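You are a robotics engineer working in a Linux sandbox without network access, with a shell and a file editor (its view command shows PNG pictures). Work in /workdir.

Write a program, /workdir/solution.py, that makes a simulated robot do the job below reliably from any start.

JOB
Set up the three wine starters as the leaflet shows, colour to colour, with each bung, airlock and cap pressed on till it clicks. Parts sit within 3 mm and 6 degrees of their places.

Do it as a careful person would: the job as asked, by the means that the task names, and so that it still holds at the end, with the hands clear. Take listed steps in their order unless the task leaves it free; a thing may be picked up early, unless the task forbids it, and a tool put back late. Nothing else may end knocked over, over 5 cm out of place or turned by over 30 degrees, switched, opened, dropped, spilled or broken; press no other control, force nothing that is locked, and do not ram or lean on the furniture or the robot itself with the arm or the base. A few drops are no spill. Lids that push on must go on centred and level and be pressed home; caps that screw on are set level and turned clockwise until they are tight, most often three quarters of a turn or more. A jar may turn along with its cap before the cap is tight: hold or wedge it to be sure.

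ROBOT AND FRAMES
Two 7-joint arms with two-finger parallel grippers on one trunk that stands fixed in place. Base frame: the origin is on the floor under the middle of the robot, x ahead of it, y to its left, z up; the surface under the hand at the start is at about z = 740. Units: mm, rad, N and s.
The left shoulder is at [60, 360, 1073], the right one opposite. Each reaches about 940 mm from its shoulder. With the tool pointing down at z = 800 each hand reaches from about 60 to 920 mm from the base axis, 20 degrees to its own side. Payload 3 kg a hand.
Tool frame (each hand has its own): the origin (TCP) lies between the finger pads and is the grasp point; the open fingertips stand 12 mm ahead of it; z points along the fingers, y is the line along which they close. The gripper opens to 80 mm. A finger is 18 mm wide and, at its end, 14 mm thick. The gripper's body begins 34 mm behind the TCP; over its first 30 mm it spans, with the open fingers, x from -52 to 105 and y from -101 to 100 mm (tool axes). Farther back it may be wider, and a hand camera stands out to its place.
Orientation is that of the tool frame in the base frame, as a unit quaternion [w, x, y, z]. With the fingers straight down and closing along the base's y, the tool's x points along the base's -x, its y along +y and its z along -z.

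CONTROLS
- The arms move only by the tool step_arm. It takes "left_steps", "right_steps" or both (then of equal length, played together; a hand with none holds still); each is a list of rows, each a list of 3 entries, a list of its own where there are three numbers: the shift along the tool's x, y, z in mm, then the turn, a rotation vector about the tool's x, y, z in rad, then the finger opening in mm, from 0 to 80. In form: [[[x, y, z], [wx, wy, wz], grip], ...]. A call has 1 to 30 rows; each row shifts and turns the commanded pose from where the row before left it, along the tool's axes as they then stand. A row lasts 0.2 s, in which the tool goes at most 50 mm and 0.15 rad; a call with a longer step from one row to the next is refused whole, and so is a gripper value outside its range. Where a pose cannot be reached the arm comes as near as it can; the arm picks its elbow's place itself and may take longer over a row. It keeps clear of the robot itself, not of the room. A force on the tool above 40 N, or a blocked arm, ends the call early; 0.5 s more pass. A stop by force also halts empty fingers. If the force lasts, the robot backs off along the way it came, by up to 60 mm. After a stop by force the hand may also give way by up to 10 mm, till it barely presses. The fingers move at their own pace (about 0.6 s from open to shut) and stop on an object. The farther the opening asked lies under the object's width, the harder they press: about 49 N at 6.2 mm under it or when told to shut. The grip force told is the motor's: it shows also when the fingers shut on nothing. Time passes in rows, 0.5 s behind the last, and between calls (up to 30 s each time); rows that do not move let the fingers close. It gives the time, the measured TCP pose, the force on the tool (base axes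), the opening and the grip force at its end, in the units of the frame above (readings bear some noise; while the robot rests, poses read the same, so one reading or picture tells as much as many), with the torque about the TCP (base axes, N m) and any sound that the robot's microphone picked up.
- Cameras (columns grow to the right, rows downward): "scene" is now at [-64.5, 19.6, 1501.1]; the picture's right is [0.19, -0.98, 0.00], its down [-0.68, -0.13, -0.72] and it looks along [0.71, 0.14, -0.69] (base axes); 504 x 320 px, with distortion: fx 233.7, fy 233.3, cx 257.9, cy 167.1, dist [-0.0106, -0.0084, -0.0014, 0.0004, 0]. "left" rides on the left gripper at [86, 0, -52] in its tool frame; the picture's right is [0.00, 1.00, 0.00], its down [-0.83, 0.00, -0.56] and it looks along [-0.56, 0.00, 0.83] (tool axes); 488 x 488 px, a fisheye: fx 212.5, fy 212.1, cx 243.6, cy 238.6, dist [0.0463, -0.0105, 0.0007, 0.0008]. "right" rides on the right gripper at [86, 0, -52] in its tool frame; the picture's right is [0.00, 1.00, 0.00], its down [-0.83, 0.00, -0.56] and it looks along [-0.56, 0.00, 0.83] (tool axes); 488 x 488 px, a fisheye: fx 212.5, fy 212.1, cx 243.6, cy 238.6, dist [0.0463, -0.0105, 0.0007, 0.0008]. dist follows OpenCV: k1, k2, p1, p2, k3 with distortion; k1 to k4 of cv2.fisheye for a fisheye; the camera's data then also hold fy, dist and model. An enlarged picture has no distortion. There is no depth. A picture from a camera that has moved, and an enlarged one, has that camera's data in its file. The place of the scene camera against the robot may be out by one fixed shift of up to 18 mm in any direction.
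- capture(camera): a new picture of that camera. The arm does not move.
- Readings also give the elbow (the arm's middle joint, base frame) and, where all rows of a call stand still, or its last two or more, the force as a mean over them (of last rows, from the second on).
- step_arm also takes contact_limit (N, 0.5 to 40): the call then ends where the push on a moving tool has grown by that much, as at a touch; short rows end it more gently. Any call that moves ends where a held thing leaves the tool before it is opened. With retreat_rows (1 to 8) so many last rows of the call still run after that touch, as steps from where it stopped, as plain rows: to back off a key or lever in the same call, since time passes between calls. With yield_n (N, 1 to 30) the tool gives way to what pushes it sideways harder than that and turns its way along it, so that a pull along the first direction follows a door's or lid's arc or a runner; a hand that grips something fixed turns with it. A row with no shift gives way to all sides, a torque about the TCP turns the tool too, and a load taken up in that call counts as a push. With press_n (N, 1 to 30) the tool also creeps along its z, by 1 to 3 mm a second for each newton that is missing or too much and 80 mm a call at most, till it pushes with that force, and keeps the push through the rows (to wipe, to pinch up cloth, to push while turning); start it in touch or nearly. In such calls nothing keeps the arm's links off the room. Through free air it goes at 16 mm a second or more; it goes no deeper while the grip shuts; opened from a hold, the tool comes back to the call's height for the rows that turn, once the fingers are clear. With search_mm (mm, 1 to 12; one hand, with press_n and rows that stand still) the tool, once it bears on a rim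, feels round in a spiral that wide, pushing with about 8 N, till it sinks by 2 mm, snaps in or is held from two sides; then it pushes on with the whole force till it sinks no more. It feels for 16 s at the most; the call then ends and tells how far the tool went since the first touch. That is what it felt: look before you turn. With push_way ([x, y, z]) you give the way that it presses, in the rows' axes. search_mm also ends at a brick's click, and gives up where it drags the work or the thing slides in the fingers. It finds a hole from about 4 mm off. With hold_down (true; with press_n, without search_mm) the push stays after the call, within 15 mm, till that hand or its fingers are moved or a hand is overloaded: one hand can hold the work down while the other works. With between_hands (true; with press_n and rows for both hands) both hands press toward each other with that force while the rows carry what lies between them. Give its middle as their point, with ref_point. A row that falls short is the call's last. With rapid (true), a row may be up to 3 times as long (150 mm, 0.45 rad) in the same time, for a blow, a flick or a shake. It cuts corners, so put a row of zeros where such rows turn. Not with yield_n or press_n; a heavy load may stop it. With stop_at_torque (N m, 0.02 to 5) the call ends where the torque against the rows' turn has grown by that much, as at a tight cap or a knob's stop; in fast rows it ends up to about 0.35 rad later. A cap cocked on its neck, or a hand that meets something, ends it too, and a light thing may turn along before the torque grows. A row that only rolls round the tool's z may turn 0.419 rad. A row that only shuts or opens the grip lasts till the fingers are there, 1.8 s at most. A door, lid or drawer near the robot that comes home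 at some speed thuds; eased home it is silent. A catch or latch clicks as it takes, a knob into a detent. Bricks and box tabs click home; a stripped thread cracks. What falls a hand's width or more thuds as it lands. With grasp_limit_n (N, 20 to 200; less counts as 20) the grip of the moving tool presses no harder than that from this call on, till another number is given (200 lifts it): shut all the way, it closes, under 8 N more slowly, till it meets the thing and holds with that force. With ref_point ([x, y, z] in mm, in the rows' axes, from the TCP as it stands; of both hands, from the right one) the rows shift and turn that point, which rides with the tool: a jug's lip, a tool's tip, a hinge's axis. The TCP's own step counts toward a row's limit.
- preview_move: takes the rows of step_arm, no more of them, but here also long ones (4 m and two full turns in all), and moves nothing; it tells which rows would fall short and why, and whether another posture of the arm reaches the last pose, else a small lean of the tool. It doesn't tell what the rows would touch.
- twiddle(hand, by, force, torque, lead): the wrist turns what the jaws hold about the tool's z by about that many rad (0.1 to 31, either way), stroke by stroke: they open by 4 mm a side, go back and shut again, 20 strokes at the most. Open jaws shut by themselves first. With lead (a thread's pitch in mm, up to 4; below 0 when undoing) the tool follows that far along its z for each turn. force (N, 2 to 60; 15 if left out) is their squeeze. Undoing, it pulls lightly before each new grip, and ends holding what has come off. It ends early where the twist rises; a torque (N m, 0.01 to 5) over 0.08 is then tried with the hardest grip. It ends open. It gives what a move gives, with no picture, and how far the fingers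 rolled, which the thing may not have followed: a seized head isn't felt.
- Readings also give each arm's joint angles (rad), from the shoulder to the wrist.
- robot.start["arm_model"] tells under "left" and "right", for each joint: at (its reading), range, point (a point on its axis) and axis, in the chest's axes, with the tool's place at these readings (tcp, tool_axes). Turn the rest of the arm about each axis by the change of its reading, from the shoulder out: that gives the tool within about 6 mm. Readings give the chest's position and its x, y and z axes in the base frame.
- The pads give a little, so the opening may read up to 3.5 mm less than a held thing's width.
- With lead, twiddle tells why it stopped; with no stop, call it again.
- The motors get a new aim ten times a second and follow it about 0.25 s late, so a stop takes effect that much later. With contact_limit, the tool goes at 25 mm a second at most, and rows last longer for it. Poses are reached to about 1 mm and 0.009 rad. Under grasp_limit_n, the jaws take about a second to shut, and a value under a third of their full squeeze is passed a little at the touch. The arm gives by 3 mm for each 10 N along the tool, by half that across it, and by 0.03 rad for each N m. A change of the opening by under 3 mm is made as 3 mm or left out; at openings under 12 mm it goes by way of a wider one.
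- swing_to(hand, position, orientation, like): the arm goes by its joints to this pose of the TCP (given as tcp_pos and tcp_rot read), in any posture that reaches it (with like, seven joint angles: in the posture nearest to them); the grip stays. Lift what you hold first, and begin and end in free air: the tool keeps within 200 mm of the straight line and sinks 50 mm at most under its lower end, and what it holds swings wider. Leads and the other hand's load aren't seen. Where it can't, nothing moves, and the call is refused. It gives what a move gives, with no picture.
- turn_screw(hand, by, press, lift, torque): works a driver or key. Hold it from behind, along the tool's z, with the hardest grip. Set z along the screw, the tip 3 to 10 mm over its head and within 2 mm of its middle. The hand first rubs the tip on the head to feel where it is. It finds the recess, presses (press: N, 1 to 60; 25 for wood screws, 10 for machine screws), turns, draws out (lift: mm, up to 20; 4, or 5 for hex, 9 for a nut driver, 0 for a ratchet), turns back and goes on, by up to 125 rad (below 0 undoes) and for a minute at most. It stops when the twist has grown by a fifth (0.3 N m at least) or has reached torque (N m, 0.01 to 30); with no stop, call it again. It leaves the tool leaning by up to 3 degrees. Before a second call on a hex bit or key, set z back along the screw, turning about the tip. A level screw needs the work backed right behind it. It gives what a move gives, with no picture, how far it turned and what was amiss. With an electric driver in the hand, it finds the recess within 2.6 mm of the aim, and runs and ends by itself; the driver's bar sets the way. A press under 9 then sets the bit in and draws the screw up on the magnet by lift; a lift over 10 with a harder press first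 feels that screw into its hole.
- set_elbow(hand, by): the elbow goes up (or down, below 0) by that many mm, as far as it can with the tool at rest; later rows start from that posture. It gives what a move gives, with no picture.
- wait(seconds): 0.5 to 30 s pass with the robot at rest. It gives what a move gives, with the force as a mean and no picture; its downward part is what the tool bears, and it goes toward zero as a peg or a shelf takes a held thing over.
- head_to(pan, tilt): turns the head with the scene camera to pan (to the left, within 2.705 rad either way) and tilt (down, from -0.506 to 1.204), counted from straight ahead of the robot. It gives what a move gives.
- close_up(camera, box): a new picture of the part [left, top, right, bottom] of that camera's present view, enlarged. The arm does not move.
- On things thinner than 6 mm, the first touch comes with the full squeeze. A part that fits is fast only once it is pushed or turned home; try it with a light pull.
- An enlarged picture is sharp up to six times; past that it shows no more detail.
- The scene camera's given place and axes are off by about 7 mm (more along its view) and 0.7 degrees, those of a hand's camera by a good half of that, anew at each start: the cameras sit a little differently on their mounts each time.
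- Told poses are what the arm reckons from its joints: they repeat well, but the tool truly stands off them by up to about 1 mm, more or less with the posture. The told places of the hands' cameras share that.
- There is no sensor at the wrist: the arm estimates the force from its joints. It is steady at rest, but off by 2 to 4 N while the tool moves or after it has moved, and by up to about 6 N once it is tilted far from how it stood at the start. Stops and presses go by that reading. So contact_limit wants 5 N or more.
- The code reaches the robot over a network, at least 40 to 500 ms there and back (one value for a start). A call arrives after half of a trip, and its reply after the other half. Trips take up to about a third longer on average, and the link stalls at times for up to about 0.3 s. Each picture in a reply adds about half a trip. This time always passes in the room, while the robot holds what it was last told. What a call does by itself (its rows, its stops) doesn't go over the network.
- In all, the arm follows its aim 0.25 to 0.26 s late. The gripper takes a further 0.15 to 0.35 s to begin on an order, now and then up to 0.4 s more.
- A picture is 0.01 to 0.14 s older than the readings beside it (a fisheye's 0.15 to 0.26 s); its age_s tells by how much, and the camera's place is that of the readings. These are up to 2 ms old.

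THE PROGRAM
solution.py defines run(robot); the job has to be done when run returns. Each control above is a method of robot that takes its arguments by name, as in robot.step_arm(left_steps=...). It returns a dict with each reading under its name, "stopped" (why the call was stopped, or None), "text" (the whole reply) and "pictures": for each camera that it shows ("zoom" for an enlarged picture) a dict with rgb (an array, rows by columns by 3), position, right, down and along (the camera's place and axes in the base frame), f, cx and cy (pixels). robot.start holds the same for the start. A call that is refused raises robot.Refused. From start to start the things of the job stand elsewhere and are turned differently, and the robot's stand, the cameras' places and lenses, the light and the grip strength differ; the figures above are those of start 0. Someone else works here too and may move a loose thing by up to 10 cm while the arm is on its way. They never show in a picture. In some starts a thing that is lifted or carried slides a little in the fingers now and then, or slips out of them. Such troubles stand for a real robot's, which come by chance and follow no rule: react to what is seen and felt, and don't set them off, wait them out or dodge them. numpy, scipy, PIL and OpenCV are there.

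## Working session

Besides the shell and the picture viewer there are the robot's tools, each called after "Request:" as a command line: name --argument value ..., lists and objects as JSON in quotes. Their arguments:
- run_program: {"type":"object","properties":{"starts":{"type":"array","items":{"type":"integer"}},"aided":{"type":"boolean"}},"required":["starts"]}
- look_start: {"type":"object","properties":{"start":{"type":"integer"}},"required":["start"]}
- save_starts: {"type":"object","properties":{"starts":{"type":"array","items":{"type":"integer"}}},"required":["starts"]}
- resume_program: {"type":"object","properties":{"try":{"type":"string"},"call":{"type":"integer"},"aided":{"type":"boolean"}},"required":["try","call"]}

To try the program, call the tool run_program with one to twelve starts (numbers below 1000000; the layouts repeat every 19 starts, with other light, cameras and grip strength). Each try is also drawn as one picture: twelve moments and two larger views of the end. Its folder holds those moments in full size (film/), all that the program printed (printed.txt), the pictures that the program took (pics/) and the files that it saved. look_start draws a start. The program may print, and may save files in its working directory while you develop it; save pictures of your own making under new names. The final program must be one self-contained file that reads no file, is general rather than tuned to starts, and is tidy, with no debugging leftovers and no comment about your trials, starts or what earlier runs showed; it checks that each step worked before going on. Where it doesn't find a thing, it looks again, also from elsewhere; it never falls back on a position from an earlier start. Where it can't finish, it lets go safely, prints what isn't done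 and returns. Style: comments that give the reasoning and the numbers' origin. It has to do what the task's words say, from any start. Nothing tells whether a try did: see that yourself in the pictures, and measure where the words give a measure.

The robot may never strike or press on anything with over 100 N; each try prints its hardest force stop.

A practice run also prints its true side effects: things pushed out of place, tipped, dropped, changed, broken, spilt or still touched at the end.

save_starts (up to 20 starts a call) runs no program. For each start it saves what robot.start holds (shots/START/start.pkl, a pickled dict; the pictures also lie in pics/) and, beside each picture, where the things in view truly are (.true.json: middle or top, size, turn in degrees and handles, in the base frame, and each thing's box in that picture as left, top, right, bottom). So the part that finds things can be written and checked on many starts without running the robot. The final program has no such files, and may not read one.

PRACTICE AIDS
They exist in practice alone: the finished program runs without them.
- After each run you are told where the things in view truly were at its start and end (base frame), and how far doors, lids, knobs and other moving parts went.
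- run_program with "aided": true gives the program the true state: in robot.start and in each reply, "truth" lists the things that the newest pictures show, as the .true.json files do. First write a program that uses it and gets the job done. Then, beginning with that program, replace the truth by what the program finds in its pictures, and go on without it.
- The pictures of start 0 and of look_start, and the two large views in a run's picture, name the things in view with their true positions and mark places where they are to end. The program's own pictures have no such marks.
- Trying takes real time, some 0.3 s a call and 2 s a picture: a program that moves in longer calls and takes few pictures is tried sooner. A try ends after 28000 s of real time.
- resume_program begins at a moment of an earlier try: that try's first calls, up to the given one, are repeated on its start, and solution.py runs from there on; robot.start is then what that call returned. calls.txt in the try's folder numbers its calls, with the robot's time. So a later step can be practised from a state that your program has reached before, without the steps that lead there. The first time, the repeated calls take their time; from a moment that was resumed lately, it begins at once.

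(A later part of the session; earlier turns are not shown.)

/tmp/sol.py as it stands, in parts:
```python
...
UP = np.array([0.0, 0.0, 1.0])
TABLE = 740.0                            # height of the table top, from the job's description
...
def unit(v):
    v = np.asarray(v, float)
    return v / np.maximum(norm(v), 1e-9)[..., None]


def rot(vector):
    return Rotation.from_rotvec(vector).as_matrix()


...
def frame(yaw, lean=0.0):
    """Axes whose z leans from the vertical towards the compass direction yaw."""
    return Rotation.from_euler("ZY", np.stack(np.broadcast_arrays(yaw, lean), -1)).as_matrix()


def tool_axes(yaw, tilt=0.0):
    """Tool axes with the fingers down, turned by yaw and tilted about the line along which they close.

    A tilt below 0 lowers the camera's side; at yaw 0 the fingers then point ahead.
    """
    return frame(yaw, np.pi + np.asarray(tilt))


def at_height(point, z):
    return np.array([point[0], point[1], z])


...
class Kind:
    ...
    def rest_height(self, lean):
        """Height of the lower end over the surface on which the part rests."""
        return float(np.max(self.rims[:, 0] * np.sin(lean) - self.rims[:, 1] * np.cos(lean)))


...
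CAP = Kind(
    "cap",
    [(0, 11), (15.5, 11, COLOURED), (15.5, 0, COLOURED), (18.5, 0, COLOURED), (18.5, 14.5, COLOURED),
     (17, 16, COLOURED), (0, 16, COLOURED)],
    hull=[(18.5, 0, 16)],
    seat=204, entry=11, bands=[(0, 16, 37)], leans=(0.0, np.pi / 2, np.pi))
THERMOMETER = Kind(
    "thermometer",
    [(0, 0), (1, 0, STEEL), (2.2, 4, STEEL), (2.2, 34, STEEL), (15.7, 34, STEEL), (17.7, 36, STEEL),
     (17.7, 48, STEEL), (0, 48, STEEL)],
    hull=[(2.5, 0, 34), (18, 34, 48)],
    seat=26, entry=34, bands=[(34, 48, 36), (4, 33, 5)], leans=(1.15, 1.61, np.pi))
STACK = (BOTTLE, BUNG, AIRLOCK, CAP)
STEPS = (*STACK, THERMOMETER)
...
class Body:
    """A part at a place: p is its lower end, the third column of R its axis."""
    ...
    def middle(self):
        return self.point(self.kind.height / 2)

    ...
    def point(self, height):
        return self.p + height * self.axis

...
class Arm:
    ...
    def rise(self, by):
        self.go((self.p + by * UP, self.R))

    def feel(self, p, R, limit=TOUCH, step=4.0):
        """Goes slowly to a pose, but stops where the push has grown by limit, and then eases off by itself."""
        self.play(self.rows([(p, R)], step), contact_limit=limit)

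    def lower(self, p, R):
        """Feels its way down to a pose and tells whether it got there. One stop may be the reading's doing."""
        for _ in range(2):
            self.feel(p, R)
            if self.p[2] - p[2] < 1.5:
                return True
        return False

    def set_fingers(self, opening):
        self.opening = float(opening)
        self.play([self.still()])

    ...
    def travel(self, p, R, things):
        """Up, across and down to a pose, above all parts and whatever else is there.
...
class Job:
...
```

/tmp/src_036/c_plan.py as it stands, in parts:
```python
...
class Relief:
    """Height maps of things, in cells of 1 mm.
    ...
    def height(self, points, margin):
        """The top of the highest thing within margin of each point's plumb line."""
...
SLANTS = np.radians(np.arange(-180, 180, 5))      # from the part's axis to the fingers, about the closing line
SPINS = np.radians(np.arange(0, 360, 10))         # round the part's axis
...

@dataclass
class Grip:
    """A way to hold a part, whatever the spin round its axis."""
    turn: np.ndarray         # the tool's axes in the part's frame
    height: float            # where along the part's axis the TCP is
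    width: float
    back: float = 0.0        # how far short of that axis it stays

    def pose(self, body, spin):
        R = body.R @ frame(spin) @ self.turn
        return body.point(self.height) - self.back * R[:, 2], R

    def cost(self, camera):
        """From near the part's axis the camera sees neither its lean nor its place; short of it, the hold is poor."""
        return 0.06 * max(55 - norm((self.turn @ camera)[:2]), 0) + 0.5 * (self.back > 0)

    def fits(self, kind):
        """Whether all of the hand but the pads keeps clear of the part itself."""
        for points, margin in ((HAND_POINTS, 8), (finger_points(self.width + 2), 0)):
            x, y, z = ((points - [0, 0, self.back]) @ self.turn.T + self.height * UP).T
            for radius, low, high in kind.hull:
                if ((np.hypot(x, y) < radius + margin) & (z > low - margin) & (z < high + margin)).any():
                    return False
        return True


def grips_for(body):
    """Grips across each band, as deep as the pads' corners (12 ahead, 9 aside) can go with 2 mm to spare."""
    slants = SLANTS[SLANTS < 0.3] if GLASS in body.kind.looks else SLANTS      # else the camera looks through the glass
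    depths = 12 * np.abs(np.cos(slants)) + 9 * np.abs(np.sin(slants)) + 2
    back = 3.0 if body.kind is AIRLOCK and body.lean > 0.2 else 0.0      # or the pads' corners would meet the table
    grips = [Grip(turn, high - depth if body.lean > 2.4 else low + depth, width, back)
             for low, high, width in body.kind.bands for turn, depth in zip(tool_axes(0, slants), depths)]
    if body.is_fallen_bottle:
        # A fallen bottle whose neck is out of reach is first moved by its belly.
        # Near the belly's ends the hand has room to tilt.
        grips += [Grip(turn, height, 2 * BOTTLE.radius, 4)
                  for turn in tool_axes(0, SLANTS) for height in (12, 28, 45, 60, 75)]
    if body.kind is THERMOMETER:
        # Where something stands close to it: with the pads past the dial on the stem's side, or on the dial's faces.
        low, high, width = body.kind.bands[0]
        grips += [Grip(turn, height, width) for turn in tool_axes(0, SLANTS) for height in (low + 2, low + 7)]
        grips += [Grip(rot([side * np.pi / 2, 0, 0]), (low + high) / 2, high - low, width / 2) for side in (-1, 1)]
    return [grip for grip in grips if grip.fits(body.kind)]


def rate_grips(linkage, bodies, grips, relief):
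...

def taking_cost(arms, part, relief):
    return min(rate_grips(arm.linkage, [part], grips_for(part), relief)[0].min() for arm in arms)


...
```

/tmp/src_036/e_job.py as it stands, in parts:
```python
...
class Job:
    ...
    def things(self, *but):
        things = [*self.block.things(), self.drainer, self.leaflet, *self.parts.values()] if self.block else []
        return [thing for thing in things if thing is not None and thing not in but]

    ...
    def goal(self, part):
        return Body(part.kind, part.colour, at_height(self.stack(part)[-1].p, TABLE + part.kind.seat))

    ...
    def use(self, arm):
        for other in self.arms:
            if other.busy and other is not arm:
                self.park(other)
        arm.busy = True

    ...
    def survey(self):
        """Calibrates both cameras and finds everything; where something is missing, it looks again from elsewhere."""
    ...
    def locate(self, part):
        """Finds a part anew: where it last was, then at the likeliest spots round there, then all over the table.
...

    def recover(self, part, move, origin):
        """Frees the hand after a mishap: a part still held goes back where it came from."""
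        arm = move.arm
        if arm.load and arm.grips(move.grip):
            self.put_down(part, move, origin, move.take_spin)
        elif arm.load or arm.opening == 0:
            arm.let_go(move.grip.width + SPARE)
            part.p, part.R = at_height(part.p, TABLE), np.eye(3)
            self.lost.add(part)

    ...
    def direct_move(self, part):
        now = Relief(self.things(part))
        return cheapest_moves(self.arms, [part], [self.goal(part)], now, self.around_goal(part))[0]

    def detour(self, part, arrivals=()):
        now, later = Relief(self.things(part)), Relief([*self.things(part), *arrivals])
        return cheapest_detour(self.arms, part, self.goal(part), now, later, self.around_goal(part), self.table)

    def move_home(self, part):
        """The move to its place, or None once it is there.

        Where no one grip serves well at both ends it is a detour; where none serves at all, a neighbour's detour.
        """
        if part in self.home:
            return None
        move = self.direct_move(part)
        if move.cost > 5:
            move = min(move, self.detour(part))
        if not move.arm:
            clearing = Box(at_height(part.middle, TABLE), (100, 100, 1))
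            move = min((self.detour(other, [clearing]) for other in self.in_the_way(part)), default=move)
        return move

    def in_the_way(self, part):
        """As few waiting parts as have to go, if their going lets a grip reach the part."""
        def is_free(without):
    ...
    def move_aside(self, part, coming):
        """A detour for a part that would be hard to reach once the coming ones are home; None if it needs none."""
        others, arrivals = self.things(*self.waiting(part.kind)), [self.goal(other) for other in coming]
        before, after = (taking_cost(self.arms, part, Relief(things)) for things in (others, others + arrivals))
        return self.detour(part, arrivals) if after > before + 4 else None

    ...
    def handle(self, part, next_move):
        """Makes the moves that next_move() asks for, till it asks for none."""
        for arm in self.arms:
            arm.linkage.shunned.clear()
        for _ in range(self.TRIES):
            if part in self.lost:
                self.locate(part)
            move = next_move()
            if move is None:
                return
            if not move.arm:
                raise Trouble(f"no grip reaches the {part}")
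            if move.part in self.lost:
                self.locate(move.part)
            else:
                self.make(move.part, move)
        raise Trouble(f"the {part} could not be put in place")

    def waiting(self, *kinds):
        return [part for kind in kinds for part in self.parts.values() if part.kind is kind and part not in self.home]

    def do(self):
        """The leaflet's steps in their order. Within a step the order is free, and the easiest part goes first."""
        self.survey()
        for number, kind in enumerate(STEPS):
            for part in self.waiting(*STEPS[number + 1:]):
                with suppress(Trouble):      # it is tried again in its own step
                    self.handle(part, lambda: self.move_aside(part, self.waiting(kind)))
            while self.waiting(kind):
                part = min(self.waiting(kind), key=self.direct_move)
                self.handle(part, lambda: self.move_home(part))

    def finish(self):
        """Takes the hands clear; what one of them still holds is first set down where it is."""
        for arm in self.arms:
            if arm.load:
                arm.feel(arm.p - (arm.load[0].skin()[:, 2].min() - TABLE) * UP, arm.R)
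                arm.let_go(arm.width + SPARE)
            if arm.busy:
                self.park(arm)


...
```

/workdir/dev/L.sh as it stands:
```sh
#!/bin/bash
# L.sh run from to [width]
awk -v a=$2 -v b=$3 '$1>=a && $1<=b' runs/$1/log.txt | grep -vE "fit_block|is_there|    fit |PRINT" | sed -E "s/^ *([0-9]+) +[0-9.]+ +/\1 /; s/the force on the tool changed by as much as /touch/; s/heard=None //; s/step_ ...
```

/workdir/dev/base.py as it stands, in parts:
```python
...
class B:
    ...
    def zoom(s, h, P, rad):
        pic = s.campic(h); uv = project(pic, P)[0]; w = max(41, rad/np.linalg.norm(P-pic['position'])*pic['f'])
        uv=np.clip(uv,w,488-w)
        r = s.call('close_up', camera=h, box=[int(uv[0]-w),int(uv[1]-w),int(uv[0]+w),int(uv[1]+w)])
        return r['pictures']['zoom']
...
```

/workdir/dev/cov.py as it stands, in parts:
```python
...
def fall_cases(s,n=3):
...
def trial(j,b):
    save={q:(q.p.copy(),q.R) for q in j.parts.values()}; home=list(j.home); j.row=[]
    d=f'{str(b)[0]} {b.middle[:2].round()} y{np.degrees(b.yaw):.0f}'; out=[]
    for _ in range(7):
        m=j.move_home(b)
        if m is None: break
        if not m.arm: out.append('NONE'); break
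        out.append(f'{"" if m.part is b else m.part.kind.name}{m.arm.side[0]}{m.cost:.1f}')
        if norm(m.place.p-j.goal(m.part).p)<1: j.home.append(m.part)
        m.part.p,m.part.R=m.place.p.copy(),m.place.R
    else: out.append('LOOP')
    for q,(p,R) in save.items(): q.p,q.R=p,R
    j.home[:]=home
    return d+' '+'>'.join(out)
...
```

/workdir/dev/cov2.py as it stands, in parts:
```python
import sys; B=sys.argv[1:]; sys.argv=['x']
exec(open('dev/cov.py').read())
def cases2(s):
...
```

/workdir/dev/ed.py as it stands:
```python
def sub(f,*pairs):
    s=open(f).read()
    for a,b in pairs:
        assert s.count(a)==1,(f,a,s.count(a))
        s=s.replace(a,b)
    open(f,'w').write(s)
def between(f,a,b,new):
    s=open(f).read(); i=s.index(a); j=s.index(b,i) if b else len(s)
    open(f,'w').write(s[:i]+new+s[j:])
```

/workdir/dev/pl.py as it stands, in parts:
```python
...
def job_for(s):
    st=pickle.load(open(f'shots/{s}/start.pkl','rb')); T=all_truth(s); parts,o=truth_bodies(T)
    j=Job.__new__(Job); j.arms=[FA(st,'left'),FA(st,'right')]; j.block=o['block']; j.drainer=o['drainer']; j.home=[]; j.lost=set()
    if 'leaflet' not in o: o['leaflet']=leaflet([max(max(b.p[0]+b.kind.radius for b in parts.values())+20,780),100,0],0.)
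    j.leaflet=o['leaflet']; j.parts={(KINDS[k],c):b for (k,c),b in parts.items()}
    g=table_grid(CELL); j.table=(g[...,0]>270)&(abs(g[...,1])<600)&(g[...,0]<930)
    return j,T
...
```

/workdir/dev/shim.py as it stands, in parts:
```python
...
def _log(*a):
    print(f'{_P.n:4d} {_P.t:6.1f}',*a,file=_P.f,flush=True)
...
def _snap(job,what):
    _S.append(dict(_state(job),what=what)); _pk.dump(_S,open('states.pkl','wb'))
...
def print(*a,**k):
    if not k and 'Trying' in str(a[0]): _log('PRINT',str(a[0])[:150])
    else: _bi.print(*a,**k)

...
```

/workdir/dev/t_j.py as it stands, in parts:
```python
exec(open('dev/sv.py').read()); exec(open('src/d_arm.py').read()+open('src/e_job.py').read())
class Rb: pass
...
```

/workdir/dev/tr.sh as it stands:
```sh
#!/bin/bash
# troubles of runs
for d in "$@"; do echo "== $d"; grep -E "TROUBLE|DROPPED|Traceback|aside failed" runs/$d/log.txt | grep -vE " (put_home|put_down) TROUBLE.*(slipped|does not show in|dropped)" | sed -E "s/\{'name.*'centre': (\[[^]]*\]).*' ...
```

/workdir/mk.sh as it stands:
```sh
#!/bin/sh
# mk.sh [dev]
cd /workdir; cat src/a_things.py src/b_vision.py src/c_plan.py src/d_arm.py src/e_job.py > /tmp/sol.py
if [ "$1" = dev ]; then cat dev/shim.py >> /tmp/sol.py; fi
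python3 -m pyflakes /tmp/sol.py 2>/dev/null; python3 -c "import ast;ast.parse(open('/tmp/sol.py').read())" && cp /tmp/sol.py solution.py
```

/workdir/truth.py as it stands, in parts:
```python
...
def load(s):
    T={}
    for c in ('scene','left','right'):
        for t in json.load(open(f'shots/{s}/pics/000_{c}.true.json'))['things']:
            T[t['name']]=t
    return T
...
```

Request:
run_program --starts '[57,58]'

```text
start 57: the program ran to its end; ended at 517 s after 283 calls; force stops 0; side effects: none; picture: runs/036_start57/film.png
truly, at the start (base frame, mm): bottle warming block middle [619.0, 134.0, 770.0], turned -93.0 degrees; damson starter bottle middle [839.0, 176.0, 800.0], turned -88.0 degrees; elderflower starter bottle middle [625.0, 453.0, 800.0], turned -47.0 degrees; bilberry starter bottle middle [736.0, 85.0, 800.0], turned 55.0 degrees; dial thermometer middle [803.0, -147.0, 764.0], turned -101.0 degrees; red bung middle [598.0, -184.0, 779.0], turned -63.0 degrees; red airlock middle [625.0, -112.0, 799.0], turned -63.0 degrees; red airlock cap middle [717.0, 250.0, 748.0], turned -77.0 degrees; yellow bung middle [551.0, -91.0, 779.0], turned -63.0 degrees; yellow airlock middle [648.0, -159.0, 799.0], turned -63.0 degrees; yellow airlock cap middle [810.0, 487.0, 748.0], turned 164.0 degrees; blue bung middle [575.0, -138.0, 779.0], turned -63.0 degrees; blue airlock middle [601.0, -66.0, 799.0], turned -63.0 degrees; blue airlock cap middle [786.0, 331.0, 748.0], turned -72.0 degrees; draining block middle [612.0, -148.0, 760.0], turned -63.0 degrees
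truly, at the end (base frame, mm): bottle warming block middle [619.0, 134.0, 770.0], turned -93.0 degrees; damson starter bottle middle [624.0, 236.0, 824.0], turned 122.0 degrees; elderflower starter bottle middle [620.0, 154.0, 824.0], turned -47.0 degrees; bilberry starter bottle middle [617.0, 67.0, 824.0], turned 54.0 degrees; dial thermometer middle [803.0, -147.0, 764.0], turned -101.0 degrees; red bung middle [624.0, 236.0, 884.0], turned -104.0 degrees; red airlock middle [624.0, 236.0, 916.0], turned -114.0 degrees; red airlock cap middle [716.0, 247.0, 748.0], turned -77.0 degrees; yellow bung middle [620.0, 154.0, 884.0], turned 165.0 degrees; yellow airlock middle [620.0, 154.0, 916.0], turned -13.0 degrees; yellow airlock cap middle [620.0, 154.0, 952.0], turned 164.0 degrees; blue bung middle [617.0, 67.0, 884.0], turned -63.0 degrees; blue airlock middle [617.0, 67.0, 916.0], turned -142.0 degrees; blue airlock cap middle [684.0, 268.0, 760.0], turned -117.0 degrees
Trying again: the left hand did not get there: stopped in row 11 (left hand): the held thing left the tool; the commanded pose is now the measured one.
Stopped: no grip reaches the blue cap.
Not done: red cap, blue cap, thermometer

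start 58: the program ran to its end; ended at 759 s after 360 calls; force stops 0; side effects: none; picture: runs/036_start58/film.png
truly, at the start (base frame, mm): bottle warming block middle [506.0, 65.0, 770.0], turned 7.0 degrees; damson starter bottle middle [774.0, 186.0, 800.0], turned -7.0 degrees; elderflower starter bottle middle [565.0, 384.0, 800.0], turned 59.0 degrees; bilberry starter bottle middle [645.0, 210.0, 800.0], turned 110.0 degrees; dial thermometer middle [449.0, -49.0, 764.0], turned -89.0 degrees; red bung middle [547.0, -352.0, 779.0], turned -96.0 degrees; red airlock middle [608.0, -306.0, 799.0], turned -96.0 degrees; red airlock cap middle [551.0, 234.0, 748.0], turned 96.0 degrees; yellow bung middle [558.0, -249.0, 779.0], turned -96.0 degrees; yellow airlock middle [603.0, -358.0, 799.0], turned -96.0 degrees; yellow airlock cap middle [697.0, -59.0, 748.0], turned -71.0 degrees; blue bung middle [553.0, -301.0, 779.0], turned -96.0 degrees; blue airlock middle [614.0, -255.0, 799.0], turned -96.0 degrees; blue airlock cap middle [697.0, 379.0, 748.0], turned -59.0 degrees; draining block middle [578.0, -329.0, 760.0], turned -96.0 degrees
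truly, at the end (base frame, mm): bottle warming block middle [506.0, 65.0, 770.0], turned 7.0 degrees; damson starter bottle middle [403.0, 52.0, 824.0], turned -7.0 degrees; elderflower starter bottle middle [487.0, 62.0, 824.0], turned 61.0 degrees; bilberry starter bottle middle [571.0, 72.0, 824.0], turned 109.0 degrees; dial thermometer middle [634.0, 64.0, 790.0], turned 77.0 degrees; red bung middle [403.0, 52.0, 884.0], turned 76.0 degrees; red airlock middle [403.0, 52.0, 916.0], turned 65.0 degrees; red airlock cap middle [403.0, 52.0, 952.0], turned 97.0 degrees; yellow bung middle [487.0, 62.0, 884.0], turned -15.0 degrees; yellow airlock middle [487.0, 62.0, 916.0], turned 15.0 degrees; yellow airlock cap middle [487.0, 62.0, 952.0], turned -72.0 degrees; blue bung middle [571.0, 72.0, 884.0], turned -54.0 degrees; blue airlock middle [571.0, 72.0, 916.0], turned 176.0 degrees; blue airlock cap middle [571.0, 72.0, 952.0], turned -59.0 degrees; draining block middle [578.0, -330.0, 760.0], turned -96.0 degrees
The three starters and the thermometer are set up.
```

```bash
cd /workdir; python3 - <<'E'
import cv2,glob,os,numpy as np
fs=sorted(glob.glob('runs/036_start57/pics/*zoom.png'),key=lambda f:int(os.path.basename(f).split('_')[0]))[-4:]
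cv2.imwrite('/tmp/m.png',np.hstack([cv2.resize(cv2.imread(f),(360,360)) for f in fs]))
E
```

```text
(no output)
```

View /tmp/m.png

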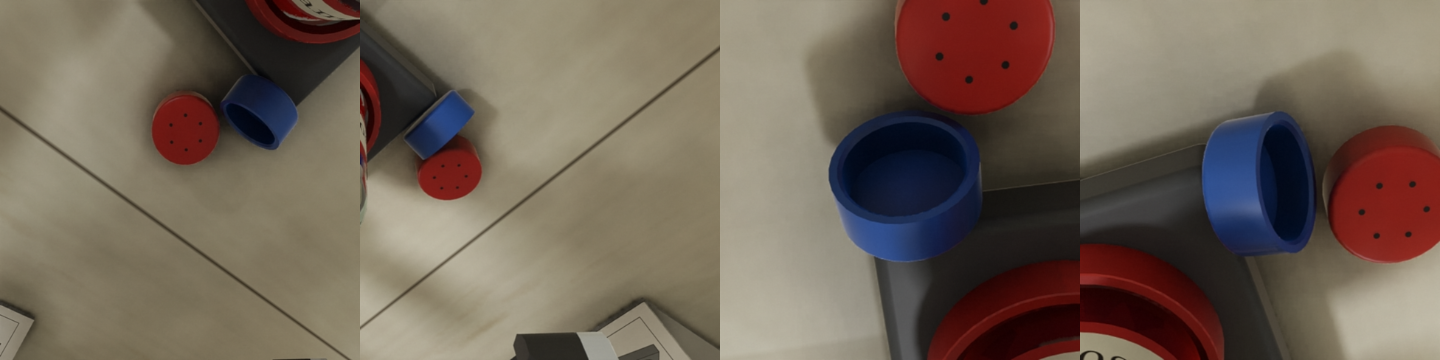

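```bash
cd /workdir; python3 - <<'E'
exec(open('dev/ed.py').read())
sub('src/c_plan.py',("""    if body.kind is THERMOMETER:
        # Where something stands close to it: with the pads past the dial on the stem's side, or on the dial's faces.
        low, high, width = body.kind.bands[0]
        grips += [Grip(turn, height, width) for turn in tool_axes(0, SLANTS) for height in (low + 2, low + 7)]
""","""    low, high, width = body.kind.bands[0]
    if body.kind is THERMOMETER or body.kind is CAP and np.sin(body.lean) > 0.2:
        # Where something stands close to a disc on its edge: with the pads past its lower face, or on both faces.
        grips += [Grip(turn, height, width) for turn in tool_axes(0, SLANTS) for height in (low + 2, low + 7)]
    if body.kind is THERMOMETER:
"""),("with the pads past its lower face, or on both faces.","with the pads past its lower face."),
("""    if body.kind is THERMOMETER:
        grips += [Grip(rot(""","""    if body.kind is THERMOMETER:      # or on the dial's faces
        grips += [Grip(rot("""),
("""def taking_cost(""",'''@dataclass
class Push:
    """One arm pushes a part along the table with its shut fingers."""
    cost: float = np.inf
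    part: Body = None
    arm: object = None
    start: np.ndarray = None
    end: np.ndarray = None
    R: np.ndarray = None


def cheapest_push(arms, part, things):
    """The push that leaves a part with the most room round it, and drives it into nothing."""
    without, whole, skin = Relief(things), Relief([*things, part]), part.skin()
    z = max(skin[:, 2].min() + 19, skin[:, 2].max() - 20)      # the fingertips pass 4 mm over the table, the palm over it
    aims = [at_height(part.point(share * part.kind.height), z) for share in (0.15, 0.5, 0.85)]
    turns = tool_axes(*np.meshgrid(SPINS[::3], (0, -0.5, 0.5))).reshape(-1, 3, 3)
    best = Push()
    for way in frame(SPINS[::2])[:, :, 0]:
        path = skin + np.multiply.outer((15, 35, 55, 75), way)[:, None]
        if (without.height(path, 1) > path[..., 2] + 10).any():      # it rides over lower steps than 10 mm
            continue
        crowding = sum(without.height(part.middle + 60 * way, margin) - TABLE for margin in (30, 60, 100)) / 50
        starts = np.array([aim - back * way for aim in aims for back in (30, 45, 60)]).repeat(len(turns), 0)
        ends, R = np.array(aims).repeat(3 * len(turns), 0) + 35 * way, np.tile(turns, (9, 1, 1))
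        for arm in arms:
            cost = crowding + arm.linkage.cost(starts, R, np.zeros(len(R)), whole)
            for p in (starts + ends) / 2, ends:
                left = np.isfinite(cost)
                cost[left] += arm.linkage.cost(p[left], R[left], np.zeros(left.sum()), without) if left.any() else 0
            k = cost.argmin()
            if cost[k] < best.cost:
                best = Push(cost[k], part, arm, starts[k], ends[k], R[k])
    return best


def taking_cost('''))
sub('src/e_job.py',("""        Where no one grip serves well at both ends it is a detour; where none serves at all, a neighbour's detour.
""","""        Where no one grip serves well at both ends it is a detour. Where none serves at all it is a
        neighbour's detour or, for a part that cannot topple and stands in no hole, a push into the open.
"""),("""default=move)
        return move
""","""default=move)
        if not move.arm and (part.lean > 0.2 or part.kind is CAP):
            move = cheapest_push(self.arms, part, self.things(part))
        return move
"""),("""    def recover(self, part, move, origin):""","""    def push(self, push):
        arm = push.arm
        self.use(arm)
        self.lost.add(push.part)
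        arm.opening = 0.0
        arm.travel(push.start + self.HOVER * UP, push.R, self.things())
        if arm.lower(push.start, push.R):
            arm.feel(push.end, push.R, 10.0)
        arm.linkage.shunned.append((push.start, push.R))      # should it not have helped
        arm.rise(self.HOVER)
        arm.set_fingers(80)

    def recover(self, part, move, origin):"""),("""                self.locate(move.part)
            else:
""","""                self.locate(move.part)
            elif isinstance(move, Push):
                self.push(move)
            else:
"""))
between('src/e_job.py','    def do(self):','    def finish(','''    def step(self, kind):
        """Within a step the order is free. The easiest part goes first; one that fails is tried again after the rest."""
        put_off = []
        while self.waiting(kind):
            part = min(self.waiting(kind), key=lambda part: (part in put_off, self.direct_move(part).cost))
            try:
                self.handle(part, lambda: self.move_home(part))
            except Trouble as trouble:
                if part in put_off or any(arm.load for arm in self.arms):
                    raise
                print(f"Put off: {trouble}.")
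                put_off.append(part)

    def do(self):
        """The leaflet's steps in their order. Before each, later parts are moved out of its way."""
        self.survey()
        for number, kind in enumerate(STEPS):
            for part in self.waiting(*STEPS[number + 1:]):
                with suppress(Trouble):      # it is tried again in its own step
                    self.handle(part, lambda: self.move_aside(part, self.waiting(kind)))
            self.step(kind)

''')
sub('dev/cov.py',("""        out.append(f'{"" if m.part""","""        if isinstance(m,Push):
            w=unit(m.end-m.start); out.append(f'PUSH{m.cost:.1f}'); b.p=b.p+w*(13-((b.skin()-m.end)@w).min()); b.p[2]=Relief([j.block.plate,j.drainer]).height(b.middle,1)+b.kind.rest_height(b.lean); continue
        out.append(f'{"" if m.part"""))
E
awk 'length>120{print FILENAME": "FNR}' src/*.py; cat > /tmp/p4.py <<'E'
import sys; sys.argv=['x']
exec(open('dev/cov2.py').read())
j=job_for(0)[0]
for k in STACK[:3]:
    for p in j.waiting(k): p.p,p.R=j.goal(p).p,np.eye(3); j.home.append(p)
p=j.parts[CAP,'yellow']; p.p=j.goal(p).p; j.home.append(p)
b=j.parts[CAP,'blue']; j.parts[CAP,'red'].p[:2]=716,247
for y in (150,165,180):
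    b.R=frame(np.radians(y),1.85); b.p=np.array([684,268,760.])-8*b.axis; t=time.time(); print(trial(j,b),round(time.time()-t))
for s,x in ((0,831),(16,892),(1,787),(17,788)):
  for j,b in fall_cases(s):
    if abs(b.middle[0]-x)<1: print(s,trial(j,b))
E
python3 /tmp/p4.py
```

```text
src/c_plan.py: 272
src/e_job.py: 421Traceback (most recent call last):
  File "/tmp/p4.py", line 9, in <module>
    b.R=frame(np.radians(y),1.85); b.p=np.array([684,268,760.])-8*b.axis; t=time.time(); print(trial(j,b),round(time.time()-t))
                                                                                               ~~~~~^^^^^
  File "<string>", line 20, in trial
  File "<string>", line 867, in move_home
  File "<string>", line 274, in cheapest_push
  File "<string>", line 66, in tool_axes
  File "<string>", line 58, in frame
  File "scipy/spatial/transform/_rotation.pyx", line 1428, in scipy.spatial.transform._rotation.Rotation.from_euler
  File "scipy/spatial/transform/_rotation.pyx", line 541, in scipy.spatial.transform._rotation._format_angles
ValueError: Expected `angles` to be at most 2-dimensional with width equal to number of axes specified, got (3, 12, 2) for shape
```

```bash
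cd /workdir; python3 - <<'E'
exec(open('dev/ed.py').read())
sub('src/c_plan.py',("tool_axes(*np.meshgrid(SPINS[::3], (0, -0.5, 0.5))).reshape(-1, 3, 3)","np.vstack([tool_axes(SPINS[::3], tilt) for tilt in (0, -0.5, 0.5)])"),
("""    z = max(skin[:, 2].min() + 19, skin[:, 2].max() - 20)      # the fingertips pass 4 mm over the table, the palm over it
""","""    z = max(skin[:, 2].min() + 19, skin[:, 2].max() - 20)      # the fingertips clear the table, the palm the part
"""),("""                left = np.isfinite(cost)
                cost[left] += arm.linkage.cost(p[left], R[left], np.zeros(left.sum()), without) if left.any() else 0
""","""                left = np.isfinite(cost)
                if left.any():
                    cost[left] += arm.linkage.cost(p[left], R[left], np.zeros(left.sum()), without)
"""))
sub('src/e_job.py',("The easiest part goes first; one that fails is tried again after the rest.","The easiest part goes first; one that fails is tried again at the end."))
E
awk 'length>120{print FILENAME": "FNR}' src/*.py; python3 /tmp/p4.py
```

```text
b [684. 268.] y150 NONE 2
b [684. 268.] y165 NONE 2
b [684. 268.] y180 NONE 2
0 r [831.  54.] y-81 NONE
16 r [892. 162.] y56 PUSH4.5>NONE
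1 r [787. 107.] y-76 PUSH4.5>PUSH2.4>PUSH1.5>l6.0>l2.5
17 b [788.  72.] y-93 PUSH4.9>PUSH9.5>PUSH4.9>PUSH9.2>PUSH5.0>PUSH9.6>PUSH5.0>LOOP
```

```bash
cd /workdir; python3 - <<'E'
exec(open('dev/ed.py').read())
between('src/c_plan.py','def cheapest_push(','def taking_cost(','''def cheapest_push(arms, part, things):
    """The push that leaves a part easiest to take, and drives it into nothing."""
    without, whole, skin = Relief(things), Relief([*things, part]), part.skin()
    z = max(skin[:, 2].min() + 19, skin[:, 2].max() - 14)      # the fingertips clear the table, the palm the part
    turns = np.vstack([tool_axes(SPINS[::3], tilt) for tilt in (0, -0.3, 0.3, -0.6, 0.6)])
    aims, backs, R = map(np.array, zip(*product(
        [at_height(part.point(share * part.kind.height), z) for share in (0.15, 0.5, 0.9)], (28, 36, 45, 60), turns)))
    best = Push()
    for way in frame(SPINS[::2])[:, :, 0]:
        path = skin + np.multiply.outer((15, 35, 55, 75), way)[:, None]
        if (without.height(path, 1) > np.maximum(path[..., 2] + 10, without.height(skin, 1))).any():
            continue
        after = Body(part.kind, part.colour, part.p + 60 * way, part.R)
        outcome = min(taking_cost(arms, after, without), 10) + (without.height(after.middle, 80) - TABLE) / 100
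        starts, ends = aims - np.outer(backs, way), aims + 35 * way
        for arm in arms:
            cost = np.full(len(R), outcome)
            for p, relief in ((starts, whole), ((starts + ends) / 2, without), (ends, without)):
                left = np.isfinite(cost)
                if left.any():
                    cost[left] += arm.linkage.cost(p[left], R[left], np.zeros(left.sum()), relief) / 3
            k = cost.argmin()
            if cost[k] < best.cost:
                best = Push(cost[k], part, arm, starts[k], ends[k], R[k])
    return best


''')
s=open('/tmp/p4.py').read().replace("for s,x in","p=j.parts[CAP,'red']; p.p=j.goal(p).p; j.home.append(p)\nfor y in (150,165,180):\n    b.R=frame(np.radians(y),1.85); b.p=np.array([684,268,760.])-8*b.axis; t=time.time(); print(trial(j,b),round(time.time()-t))\nfor s,x in"); open('/tmp/p4.py','w').write(s)
E
awk 'length>120{print FILENAME": "FNR}' src/*.py; python3 /tmp/p4.py
```

```text
b [684. 268.] y150 NONE 3
b [684. 268.] y165 NONE 3
b [684. 268.] y180 NONE 3
b [684. 268.] y150 NONE 4
b [684. 268.] y165 NONE 4
b [684. 268.] y180 NONE 4
0 r [831.  54.] y-81 PUSH0.9>l6.5>l2.3
16 r [892. 162.] y56 PUSH11.7>PUSH13.4>NONE
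1 r [787. 107.] y-76 PUSH3.6>l5.3>r2.5
17 b [788.  72.] y-93 PUSH11.2>PUSH1.0>r4.6
```

```bash
cd /workdir; python3 - <<'E'
exec(open('dev/ed.py').read())
between('src/c_plan.py','    z = max(skin[:, 2].min() + 19','    best = Push()','''    # The fingertips reach up to 15 mm below the TCP: they have to meet the part, but not the table.
    levels = np.unique(np.maximum(skin[:, 2].max() - [14, 6], skin[:, 2].min() + 19))
    aims = [at_height(part.point(share * part.kind.height), z) for share in (0.1, 0.5, 0.9) for z in levels]
    turns = np.vstack([tool_axes(SPINS[::3], tilt) for tilt in (0, -0.3, 0.3, -0.6, 0.6)])
    aims, backs, R = map(np.array, zip(*product(aims, (28, 40, 60), turns)))
''')
sub('src/c_plan.py',("for way in frame(SPINS[::2])[:, :, 0]:","for way in frame(SPINS)[:, :, 0]:"))
E
awk 'length>120{print FILENAME": "FNR}' src/*.py; python3 /tmp/p4.py
```

```text
b [684. 268.] y150 PUSH12.0>PUSH0.8>l4.6>r2.7 16
b [684. 268.] y165 PUSH2.9>l7.1>l3.3 6
b [684. 268.] y180 PUSH2.4>l6.7>l3.1 6
b [684. 268.] y150 PUSH12.0>PUSH1.2>l4.4>r2.2 20
b [684. 268.] y165 PUSH12.1>PUSH0.9>PUSH0.2>l4.5>r2.2 34
b [684. 268.] y180 PUSH2.6>l6.8>l2.8 9
0 r [831.  54.] y-81 PUSH0.3>l5.2>l2.2
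16 r [892. 162.] y56 PUSH10.9>PUSH3.0>l5.9>l2.5
1 r [787. 107.] y-76 PUSH1.8>l5.1>l2.2
17 b [788.  72.] y-93 PUSH2.1>l5.4>l2.8
```

```bash
cd /workdir; grep -n "_a_move_home\|def _a_plan\|'plan\|move_home" dev/shim.py | cut -c1-260
```

```text
65:    if m is not None: _log('plan',m.part or p,'aside' if a else '',round(m.cost,2),*([m.arm.side,'slant',round(np.degrees(np.arctan2(-m.grip.turn[0,2],-m.grip.turn[2,2]))),'h',round(m.grip.height,1),'w',m.grip.width,'spins',np.degrees([m.take_spin,m.put_spi
66:_wrap(Job,'move_home',_lp); _wrap(Job,'move_aside',_lp)
```

```bash
cd /workdir; python3 - <<'E'
s=open('dev/shim.py').read()
s=s.replace("    if m is not None: _log('plan',","    if isinstance(m,Push): _log('plan PUSH',p,round(m.cost,2),*([m.arm.side,m.start.round(),m.end.round(),m.R[:,2].round(2)] if m.arm else []),'cpu',round(dt,1)); _snap(job,'plan push')\n    elif m is not None: _log('plan',",1)
open('dev/shim.py','w').write(s)
E
sed -n 63,68p dev/shim.py | cut -c1-200; sed -n 66p dev/shim.py | cut -c300-; sed -n 67p dev/shim.py | cut -c1-100;  ./mk.sh dev; python3 -c "import ast;ast.parse(open('solution.py').read())"; rm -f log.txt
```

```text
_wrap(Job,'survey',_a_survey)
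def _lp(j,m,dt,p,*a):
    if isinstance(m,Push): _log('plan PUSH',p,round(m.cost,2),*([m.arm.side,m.start.round(),m.end.round(),m.R[:,2].round(2)] if m.arm else []),'cpu',round(dt,1)); _snap(job,'plan push')
    elif m is not None: _log('plan',m.part or p,'aside' if a else '',round(m.cost,2),*([m.arm.side,'slant',round(np.degrees(np.arctan2(-m.grip.turn[0,2],-m.grip.turn[2,2]))),'h',round(m.grip.height,1)
_wrap(Job,'move_home',_lp); _wrap(Job,'move_aside',_lp)
_wrap(Job,'locate',lambda j,r,dt,p:(_log('located',p,_err(p),'cpu',round(dt)),_snap(j,'located')))
(m.place.lean,2)] if m.arm else []),'cpu',round(dt,1)); _snap(j,'plan '+str(p))
_wrap(Job,'move_home',_lp); _wrap(Job,'move_aside',_lp)
```

```bash
cd /workdir; sed -i "65s/_snap(job,/_snap(j,/" dev/shim.py; ./mk.sh dev; grep -c "_snap(j,'plan push')" solution.py
```

```text
1
```

Request:
run_program --starts '[57]' --aided true

```text
start 57: the program ran to its end; ended at 766 s after 407 calls; force stops 0; side effects: none; picture: runs/037_start57/film.png
truly, at the start (base frame, mm): bottle warming block middle [619.0, 134.0, 770.0], turned -93.0 degrees; damson starter bottle middle [839.0, 176.0, 800.0], turned -88.0 degrees; elderflower starter bottle middle [625.0, 453.0, 800.0], turned -47.0 degrees; bilberry starter bottle middle [736.0, 85.0, 800.0], turned 55.0 degrees; dial thermometer middle [803.0, -147.0, 764.0], turned -101.0 degrees; red bung middle [598.0, -184.0, 779.0], turned -63.0 degrees; red airlock middle [625.0, -112.0, 799.0], turned -63.0 degrees; red airlock cap middle [717.0, 250.0, 748.0], turned -77.0 degrees; yellow bung middle [551.0, -91.0, 779.0], turned -63.0 degrees; yellow airlock middle [648.0, -159.0, 799.0], turned -63.0 degrees; yellow airlock cap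 middle [810.0, 487.0, 748.0], turned 164.0 degrees; blue bung middle [575.0, -138.0, 779.0], turned -63.0 degrees; blue airlock middle [601.0, -66.0, 799.0], turned -63.0 degrees; blue airlock cap middle [786.0, 331.0, 748.0], turned -72.0 degrees; draining block middle [612.0, -148.0, 760.0], turned -63.0 degrees
truly, at the end (base frame, mm): bottle warming block middle [619.0, 134.0, 770.0], turned -93.0 degrees; damson starter bottle middle [624.0, 237.0, 824.0], turned 124.0 degrees; elderflower starter bottle middle [621.0, 153.0, 824.0], turned -48.0 degrees; bilberry starter bottle middle [616.0, 68.0, 824.0], turned 54.0 degrees; dial thermometer middle [599.0, 8.0, 790.0], turned -45.0 degrees; red bung middle [624.0, 237.0, 884.0], turned -104.0 degrees; red airlock middle [624.0, 237.0, 916.0], turned -113.0 degrees; red airlock cap middle [624.0, 237.0, 952.0], turned -76.0 degrees; yellow bung middle [621.0, 153.0, 884.0], turned 165.0 degrees; yellow airlock middle [621.0, 153.0, 916.0], turned -12.0 degrees; yellow airlock cap middle [621.0, 153.0, 952.0], turned 164.0 degrees; blue bung middle [616.0, 68.0, 884.0], turned -63.0 degrees; blue airlock middle [616.0, 68.0, 916.0], turned -154.0 degrees; blue airlock cap middle [616.0, 68.0, 952.0], turned 136.0 degrees
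The three starters and the thermometer are set up.
```

```bash
cd /workdir; R=$(ls runs | tail -1); dev/tr.sh $R; dev/L.sh $R 250 500 150 | grep -E "plan|located|left the tool|PUSH" | head -24
```

```text
== 037_start57
256 take the blue cap NOTTHERE
273 located blue cap [866.6 356.2 748. ] lean 0.0 err [-1.4 -0.8  0. ] tilt 0 age 0 cpu 7
273 plan blue cap  0.09 left slant -10 h 15.4 w 37 spins [  0. 210.] to [615.  66. 944.] 0.0 cpu 0.4
293 plan red cap  0.57 left slant -25 h 16.7 w 37 spins [210. 210.] to [623. 236. 944.] 0.0 cpu 0.3
316 plan thermometer  12.96 right slant 140 h 16.0 w 5 spins [260. 180.] to [ 710. -380.  760.] 1.61 cpu 2.6
350 located thermometer [ 695.7 -402.4  759.3] lean 94.7 err [-1.3  1.6  1.3] tilt 92 age 0 cpu 6
350 plan thermometer  2.79 right slant -80 h 46.9 w 36 spins [0. 0.] to [ 710. -380.  741.] 1.15 cpu 3.9
383 located thermometer [ 704.1 -357.8  750.9] lean 64.5 err [-0.9  1.2 -0.1] tilt 65 age 0 cpu 6
383 plan thermometer  1.06 right slant -35 h 51.0 w 36 spins [  0. 100.] to [598.   6. 766.] 0.0 cpu 0.3
```

```bash
cd /workdir; tail -1 runs/036_start57/calls.txt; cat > /tmp/x1.py <<'E'
def _do(job):
    p=job.parts[CAP,'blue']; p.p=np.array([684,268,740.]); job.lost.add(p); job.step(CAP)
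Job.do=_do
E
python3 mkr.py 037_start57 'plan blue cap' /tmp/x1.py; python3 - <<'E'
import pickle
s=next(s for s in pickle.load(open('/workdir/runs/037_start57/states.pkl','rb')) if 'plan blue cap' in s['what']); print(s['home'][-3:], s['lost'])
E
```

```text
283 517.4 s step_arm
resume at call 248 plan blue cap
[('airlock', 'red'), ('airlock', 'yellow'), ('cap', 'yellow')] []
```

Request:
resume_program --try "036_start57" --call 283 --aided true

```text
start 57: the program ran to its end; ended at 1296 s after 334 calls; force stops 0; side effects: none; picture: runs/038_start57/film.png
truly, at the start (base frame, mm): bottle warming block middle [619.0, 134.0, 770.0], turned -93.0 degrees; damson starter bottle middle [839.0, 176.0, 800.0], turned -88.0 degrees; elderflower starter bottle middle [625.0, 453.0, 800.0], turned -47.0 degrees; bilberry starter bottle middle [736.0, 85.0, 800.0], turned 55.0 degrees; dial thermometer middle [803.0, -147.0, 764.0], turned -101.0 degrees; red bung middle [598.0, -184.0, 779.0], turned -63.0 degrees; red airlock middle [625.0, -112.0, 799.0], turned -63.0 degrees; red airlock cap middle [717.0, 250.0, 748.0], turned -77.0 degrees; yellow bung middle [551.0, -91.0, 779.0], turned -63.0 degrees; yellow airlock middle [648.0, -159.0, 799.0], turned -63.0 degrees; yellow airlock cap middle [810.0, 487.0, 748.0], turned 164.0 degrees; blue bung middle [575.0, -138.0, 779.0], turned -63.0 degrees; blue airlock middle [601.0, -66.0, 799.0], turned -63.0 degrees; blue airlock cap middle [786.0, 331.0, 748.0], turned -72.0 degrees; draining block middle [612.0, -148.0, 760.0], turned -63.0 degrees
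truly, at the end (base frame, mm): bottle warming block middle [619.0, 134.0, 770.0], turned -92.0 degrees; damson starter bottle middle [624.0, 237.0, 824.0], turned 123.0 degrees; elderflower starter bottle middle [620.0, 154.0, 824.0], turned -47.0 degrees; bilberry starter bottle middle [616.0, 67.0, 824.0], turned 55.0 degrees; dial thermometer middle [803.0, -147.0, 764.0], turned -101.0 degrees; red bung middle [624.0, 237.0, 884.0], turned -103.0 degrees; red airlock middle [624.0, 237.0, 916.0], turned -114.0 degrees; red airlock cap middle [624.0, 237.0, 952.0], turned -57.0 degrees; yellow bung middle [620.0, 154.0, 884.0], turned 165.0 degrees; yellow airlock middle [620.0, 154.0, 916.0], turned -13.0 degrees; yellow airlock cap middle [620.0, 154.0, 952.0], turned 164.0 degrees; blue bung middle [616.0, 67.0, 884.0], turned -63.0 degrees; blue airlock middle [616.0, 67.0, 916.0], turned -142.0 degrees; blue airlock cap middle [616.0, 67.0, 952.0], turned -110.0 degrees
The three starters and the thermometer are set up.
```

```bash
cd /workdir; R=$(ls runs | tail -1); dev/L.sh $R 0 500 140 | grep -vE "recognise|swing|aimed|lowered|pressed" | head -36
```

```text
19 located blue cap [685.5 266.9 758.5] lean 92.5 err [ 1.5 -1.1 -1.5] tilt 112 age 0 cpu 15
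19 plan red cap  2.37 left slant -25 h 16.7 w 37 spins [180. 210.] to [710. 460. 740.] 0.0 cpu 5.1
29 taken [715.5 245.8 748. ] lean 0.0 err [-0.5 -0.2  0. ] tilt 0 age 0 w 35.5
32 [lim=6.0] stop=touch F=[0.4, -0.5, -0.8] z=757.5 w=35.5
34 put [710. 460. 748.] lean 0.0 err [ 0. -1.  0.] tilt 0 age 0
34 plan blue cap  13.26 left slant -125 h 2 w 37 spins [0. 0.] to [ 470. -290.  758.] 1.57 cpu 2.3
40 [lim=6.0] stop=touch F=[0.5, 0.4, -2.0] z=771.1 w=47.5
41 [lim=6.0] stop=touch F=[0.1, 0.6, -1.8] z=771.0 w=47.5
41 take TROUBLE the fingers met something on their way to the blue cap
57 located blue cap [685.3 267.8 758.5] lean 91.2 err [ 1.3 -0.2 -1.5] tilt 112 age 0 cpu 14
57 plan blue cap  10.69 left slant 130 h 2 w 37 spins [180. 180.] to [ 470. -290.  758.] 1.57 cpu 2.1
66 taken [680.6 268.5 758.5] lean 92.8 err [-3.4 -0.5 -1.5] tilt 112 age 0 w 37.0
70 [lim=6.0] stop=touch F=[-1.2, 1.5, 1.9] z=758.3 w=37.0
72 put [ 478.  -290.   758.5] lean 90.0 err [-13.    3.   10.5] tilt 180 age 0
92 located blue cap [ 490.2 -294.   748. ] lean 180.0 err [-0.8 -1.   0. ] tilt 180 age 0 cpu 7
92 plan blue cap  11.51 right slant 150 h -0.9 w 37 spins [210. 180.] to [ 530. -410.  762.] 1.82 cpu 2.5
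105 taken [ 488.1 -292.4  748. ] lean 180.0 err [-2.9  1.6 -0. ] tilt 180 age 0 w 35.5
108 [lim=6.0] stop=touch F=[-2.1, 1.5, -3.5] z=759.5 w=35.5
110 put [ 530.  -417.8  759.5] lean 104.3 err [-2.  -7.8  0.5] tilt 90 age 0
128 located blue cap [ 531.4 -408.7  758.5] lean 89.1 err [-0.6  1.3 -0.5] tilt 90 age 0 cpu 9
128 plan blue cap  2.21 right slant -55 h 16.3 w 37 spins [  0. 130.] to [615.  66. 944.] 0.0 cpu 0.3
139 taken [ 533.1 -409.3  758.5] lean 89.2 err [0.1 0.7 0.5] tilt 90 age 0 w 36.0
146 [lim=6.0] stop=touch F=[-0.5, 0.9, 2.9] z=970.8 w=36.0
147 [lim=6.0] stop=touch F=[0.6, 1.3, 0.6] z=969.9 w=36.0
148 [lim=10.0] stop=touch F=[0.5, 2.1, 1.8] z=962.5 w=36.0
149 [lim=24.0] stop=touch heard=snap F=[1.4, 1.6, 1.8] z=961.2 w=36.0
153 put [611.8  70.6 952. ] lean 0.0 err [-4.2  3.6  0. ] tilt 0 age 0
172 located red cap [709.2 459.9 748. ] lean 0.0 err [-0.8 -1.1  0. ] tilt 0 age 0 cpu 8
172 plan red cap  0.0 left slant 0 h 14.0 w 37 spins [0. 0.] to [622. 240. 944.] 0.0 cpu 0.6
181 taken [708.8 460.3 748. ] lean 0.0 err [-1.2  0.3  0. ] tilt 0 age 0 w 35.8
182 [lim=None] stop=the held thing left the tool; the commanded  heard=thud F=[1.1, 0.6, -0.2] z=1004.6 w=0.0
182 put_home TROUBLE the left hand did not get there: stopped in row 14 (left hand): the held thing left the tool; the commanded pose is now
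182 {leftpos: [634.1, 275.4, 1004.6], leftrot: [0.003, -0.002, 1.0, -0.002], leftq: [0.141, 0.162, 0.003, 2.04, 0.002, 0.934, 0.148], left_e
208 located red cap [763.8 308.2 748. ] lean 180.0 err [-1.2 -0.8  0. ] tilt 180 age 0 cpu 10
208 plan red cap  13.29 left slant 155 h -0.7 w 37 spins [ 90. 180.] to [560. 430. 762.] 1.82 cpu 2.5
217 taken [765.4 308.1 748. ] lean 180.0 err [ 0.4 -0.9  0. ] tilt 180 age 0 w 36.2
```

```bash
cd /workdir; dev/L.sh 038_start57 140 150 150 | grep -E "aimed|lowered|pressed"; cat > /tmp/x1.py <<'E'
def _do(job):
    p=job.parts[CAP,'blue']; p.p=np.array([684,268,740.]); job.lost.add(p); job.locate(p)
    m=cheapest_push(job.arms,p,job.things(p)); _log('plan PUSH',m.cost,m.start,m.end,m.R[:,2]); job.push(m); job.locate(p)
    _log('plan after',job.move_home(p).cost)
Job.do=_do
E
python3 mkr.py 037_start57 'plan blue cap' /tmp/x1.py
```

```text
145 aimed [614.8  66.7 983. ] lean 0.4 err [-1.2 -0.3  0. ] tilt 1 age 0  slid(tool) [ 1.3 -0.  -0.4] REL ahead -1.6 across -0.4
148 lowered True [614.8  67.  953.6] lean 0.4 err [-1.2 -1.  -0.4] tilt 1 age 0 over 1.6
149 pressed True [615.7  66.8 952.3] lean 0.1 err [-1.3 -0.2  0.3] tilt 0 age 0
resume at call 248 plan blue cap
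```

Request:
resume_program --try "036_start57" --call 283 --aided true

```text
start 57: the program ran to its end; ended at 640 s after 46 calls; force stops 0; side effects: none; picture: runs/039_start57/film.png
truly, at the start (base frame, mm): bottle warming block middle [619.0, 134.0, 770.0], turned -93.0 degrees; damson starter bottle middle [839.0, 176.0, 800.0], turned -88.0 degrees; elderflower starter bottle middle [625.0, 453.0, 800.0], turned -47.0 degrees; bilberry starter bottle middle [736.0, 85.0, 800.0], turned 55.0 degrees; dial thermometer middle [803.0, -147.0, 764.0], turned -101.0 degrees; red bung middle [598.0, -184.0, 779.0], turned -63.0 degrees; red airlock middle [625.0, -112.0, 799.0], turned -63.0 degrees; red airlock cap middle [717.0, 250.0, 748.0], turned -77.0 degrees; yellow bung middle [551.0, -91.0, 779.0], turned -63.0 degrees; yellow airlock middle [648.0, -159.0, 799.0], turned -63.0 degrees; yellow airlock cap middle [810.0, 487.0, 748.0], turned 164.0 degrees; blue bung middle [575.0, -138.0, 779.0], turned -63.0 degrees; blue airlock middle [601.0, -66.0, 799.0], turned -63.0 degrees; blue airlock cap middle [786.0, 331.0, 748.0], turned -72.0 degrees; draining block middle [612.0, -148.0, 760.0], turned -63.0 degrees
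truly, at the end (base frame, mm): bottle warming block middle [619.0, 134.0, 770.0], turned -93.0 degrees; damson starter bottle middle [624.0, 236.0, 824.0], turned 122.0 degrees; elderflower starter bottle middle [620.0, 154.0, 824.0], turned -47.0 degrees; bilberry starter bottle middle [617.0, 67.0, 824.0], turned 54.0 degrees; dial thermometer middle [803.0, -147.0, 764.0], turned -101.0 degrees; red bung middle [624.0, 236.0, 884.0], turned -104.0 degrees; red airlock middle [624.0, 236.0, 916.0], turned -114.0 degrees; red airlock cap middle [716.0, 247.0, 748.0], turned -77.0 degrees; yellow bung middle [620.0, 154.0, 884.0], turned 165.0 degrees; yellow airlock middle [620.0, 154.0, 916.0], turned -13.0 degrees; yellow airlock cap middle [620.0, 154.0, 952.0], turned 164.0 degrees; blue bung middle [617.0, 67.0, 884.0], turned -63.0 degrees; blue airlock middle [617.0, 67.0, 916.0], turned -142.0 degrees; blue airlock cap middle [667.0, 302.0, 748.0], turned -150.0 degrees
The three starters and the thermometer are set up.
```

```bash
cd /workdir; R=$(ls runs | tail -1); dev/L.sh $R 0 500 170 | grep -vE "recognise|swing" | head -16
```

```text
19 located blue cap [686.2 266.8 758.5] lean 93.6 err [ 2.2 -1.2 -1.5] tilt 112 age 0 cpu 13
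19 plan PUSH 1.8707188721325654 [686.16308863 206.79914958 771.46474304] [686.16308863 301.79914958 771.46474304] [-5.64642473e-01  6.91487598e-17 -8.25335615e-01]
44 located blue cap [666.8 300.7 748. ] lean 180.0 err [-0.2 -1.3  0. ] tilt 180 age 0 cpu 11
44 plan blue cap  13.69 left slant -135 h -0.8 w 37 spins [100.   0.] to [ 470. -290.  762.] 1.82 cpu 2.4
44 plan after 13.68591180717582
```

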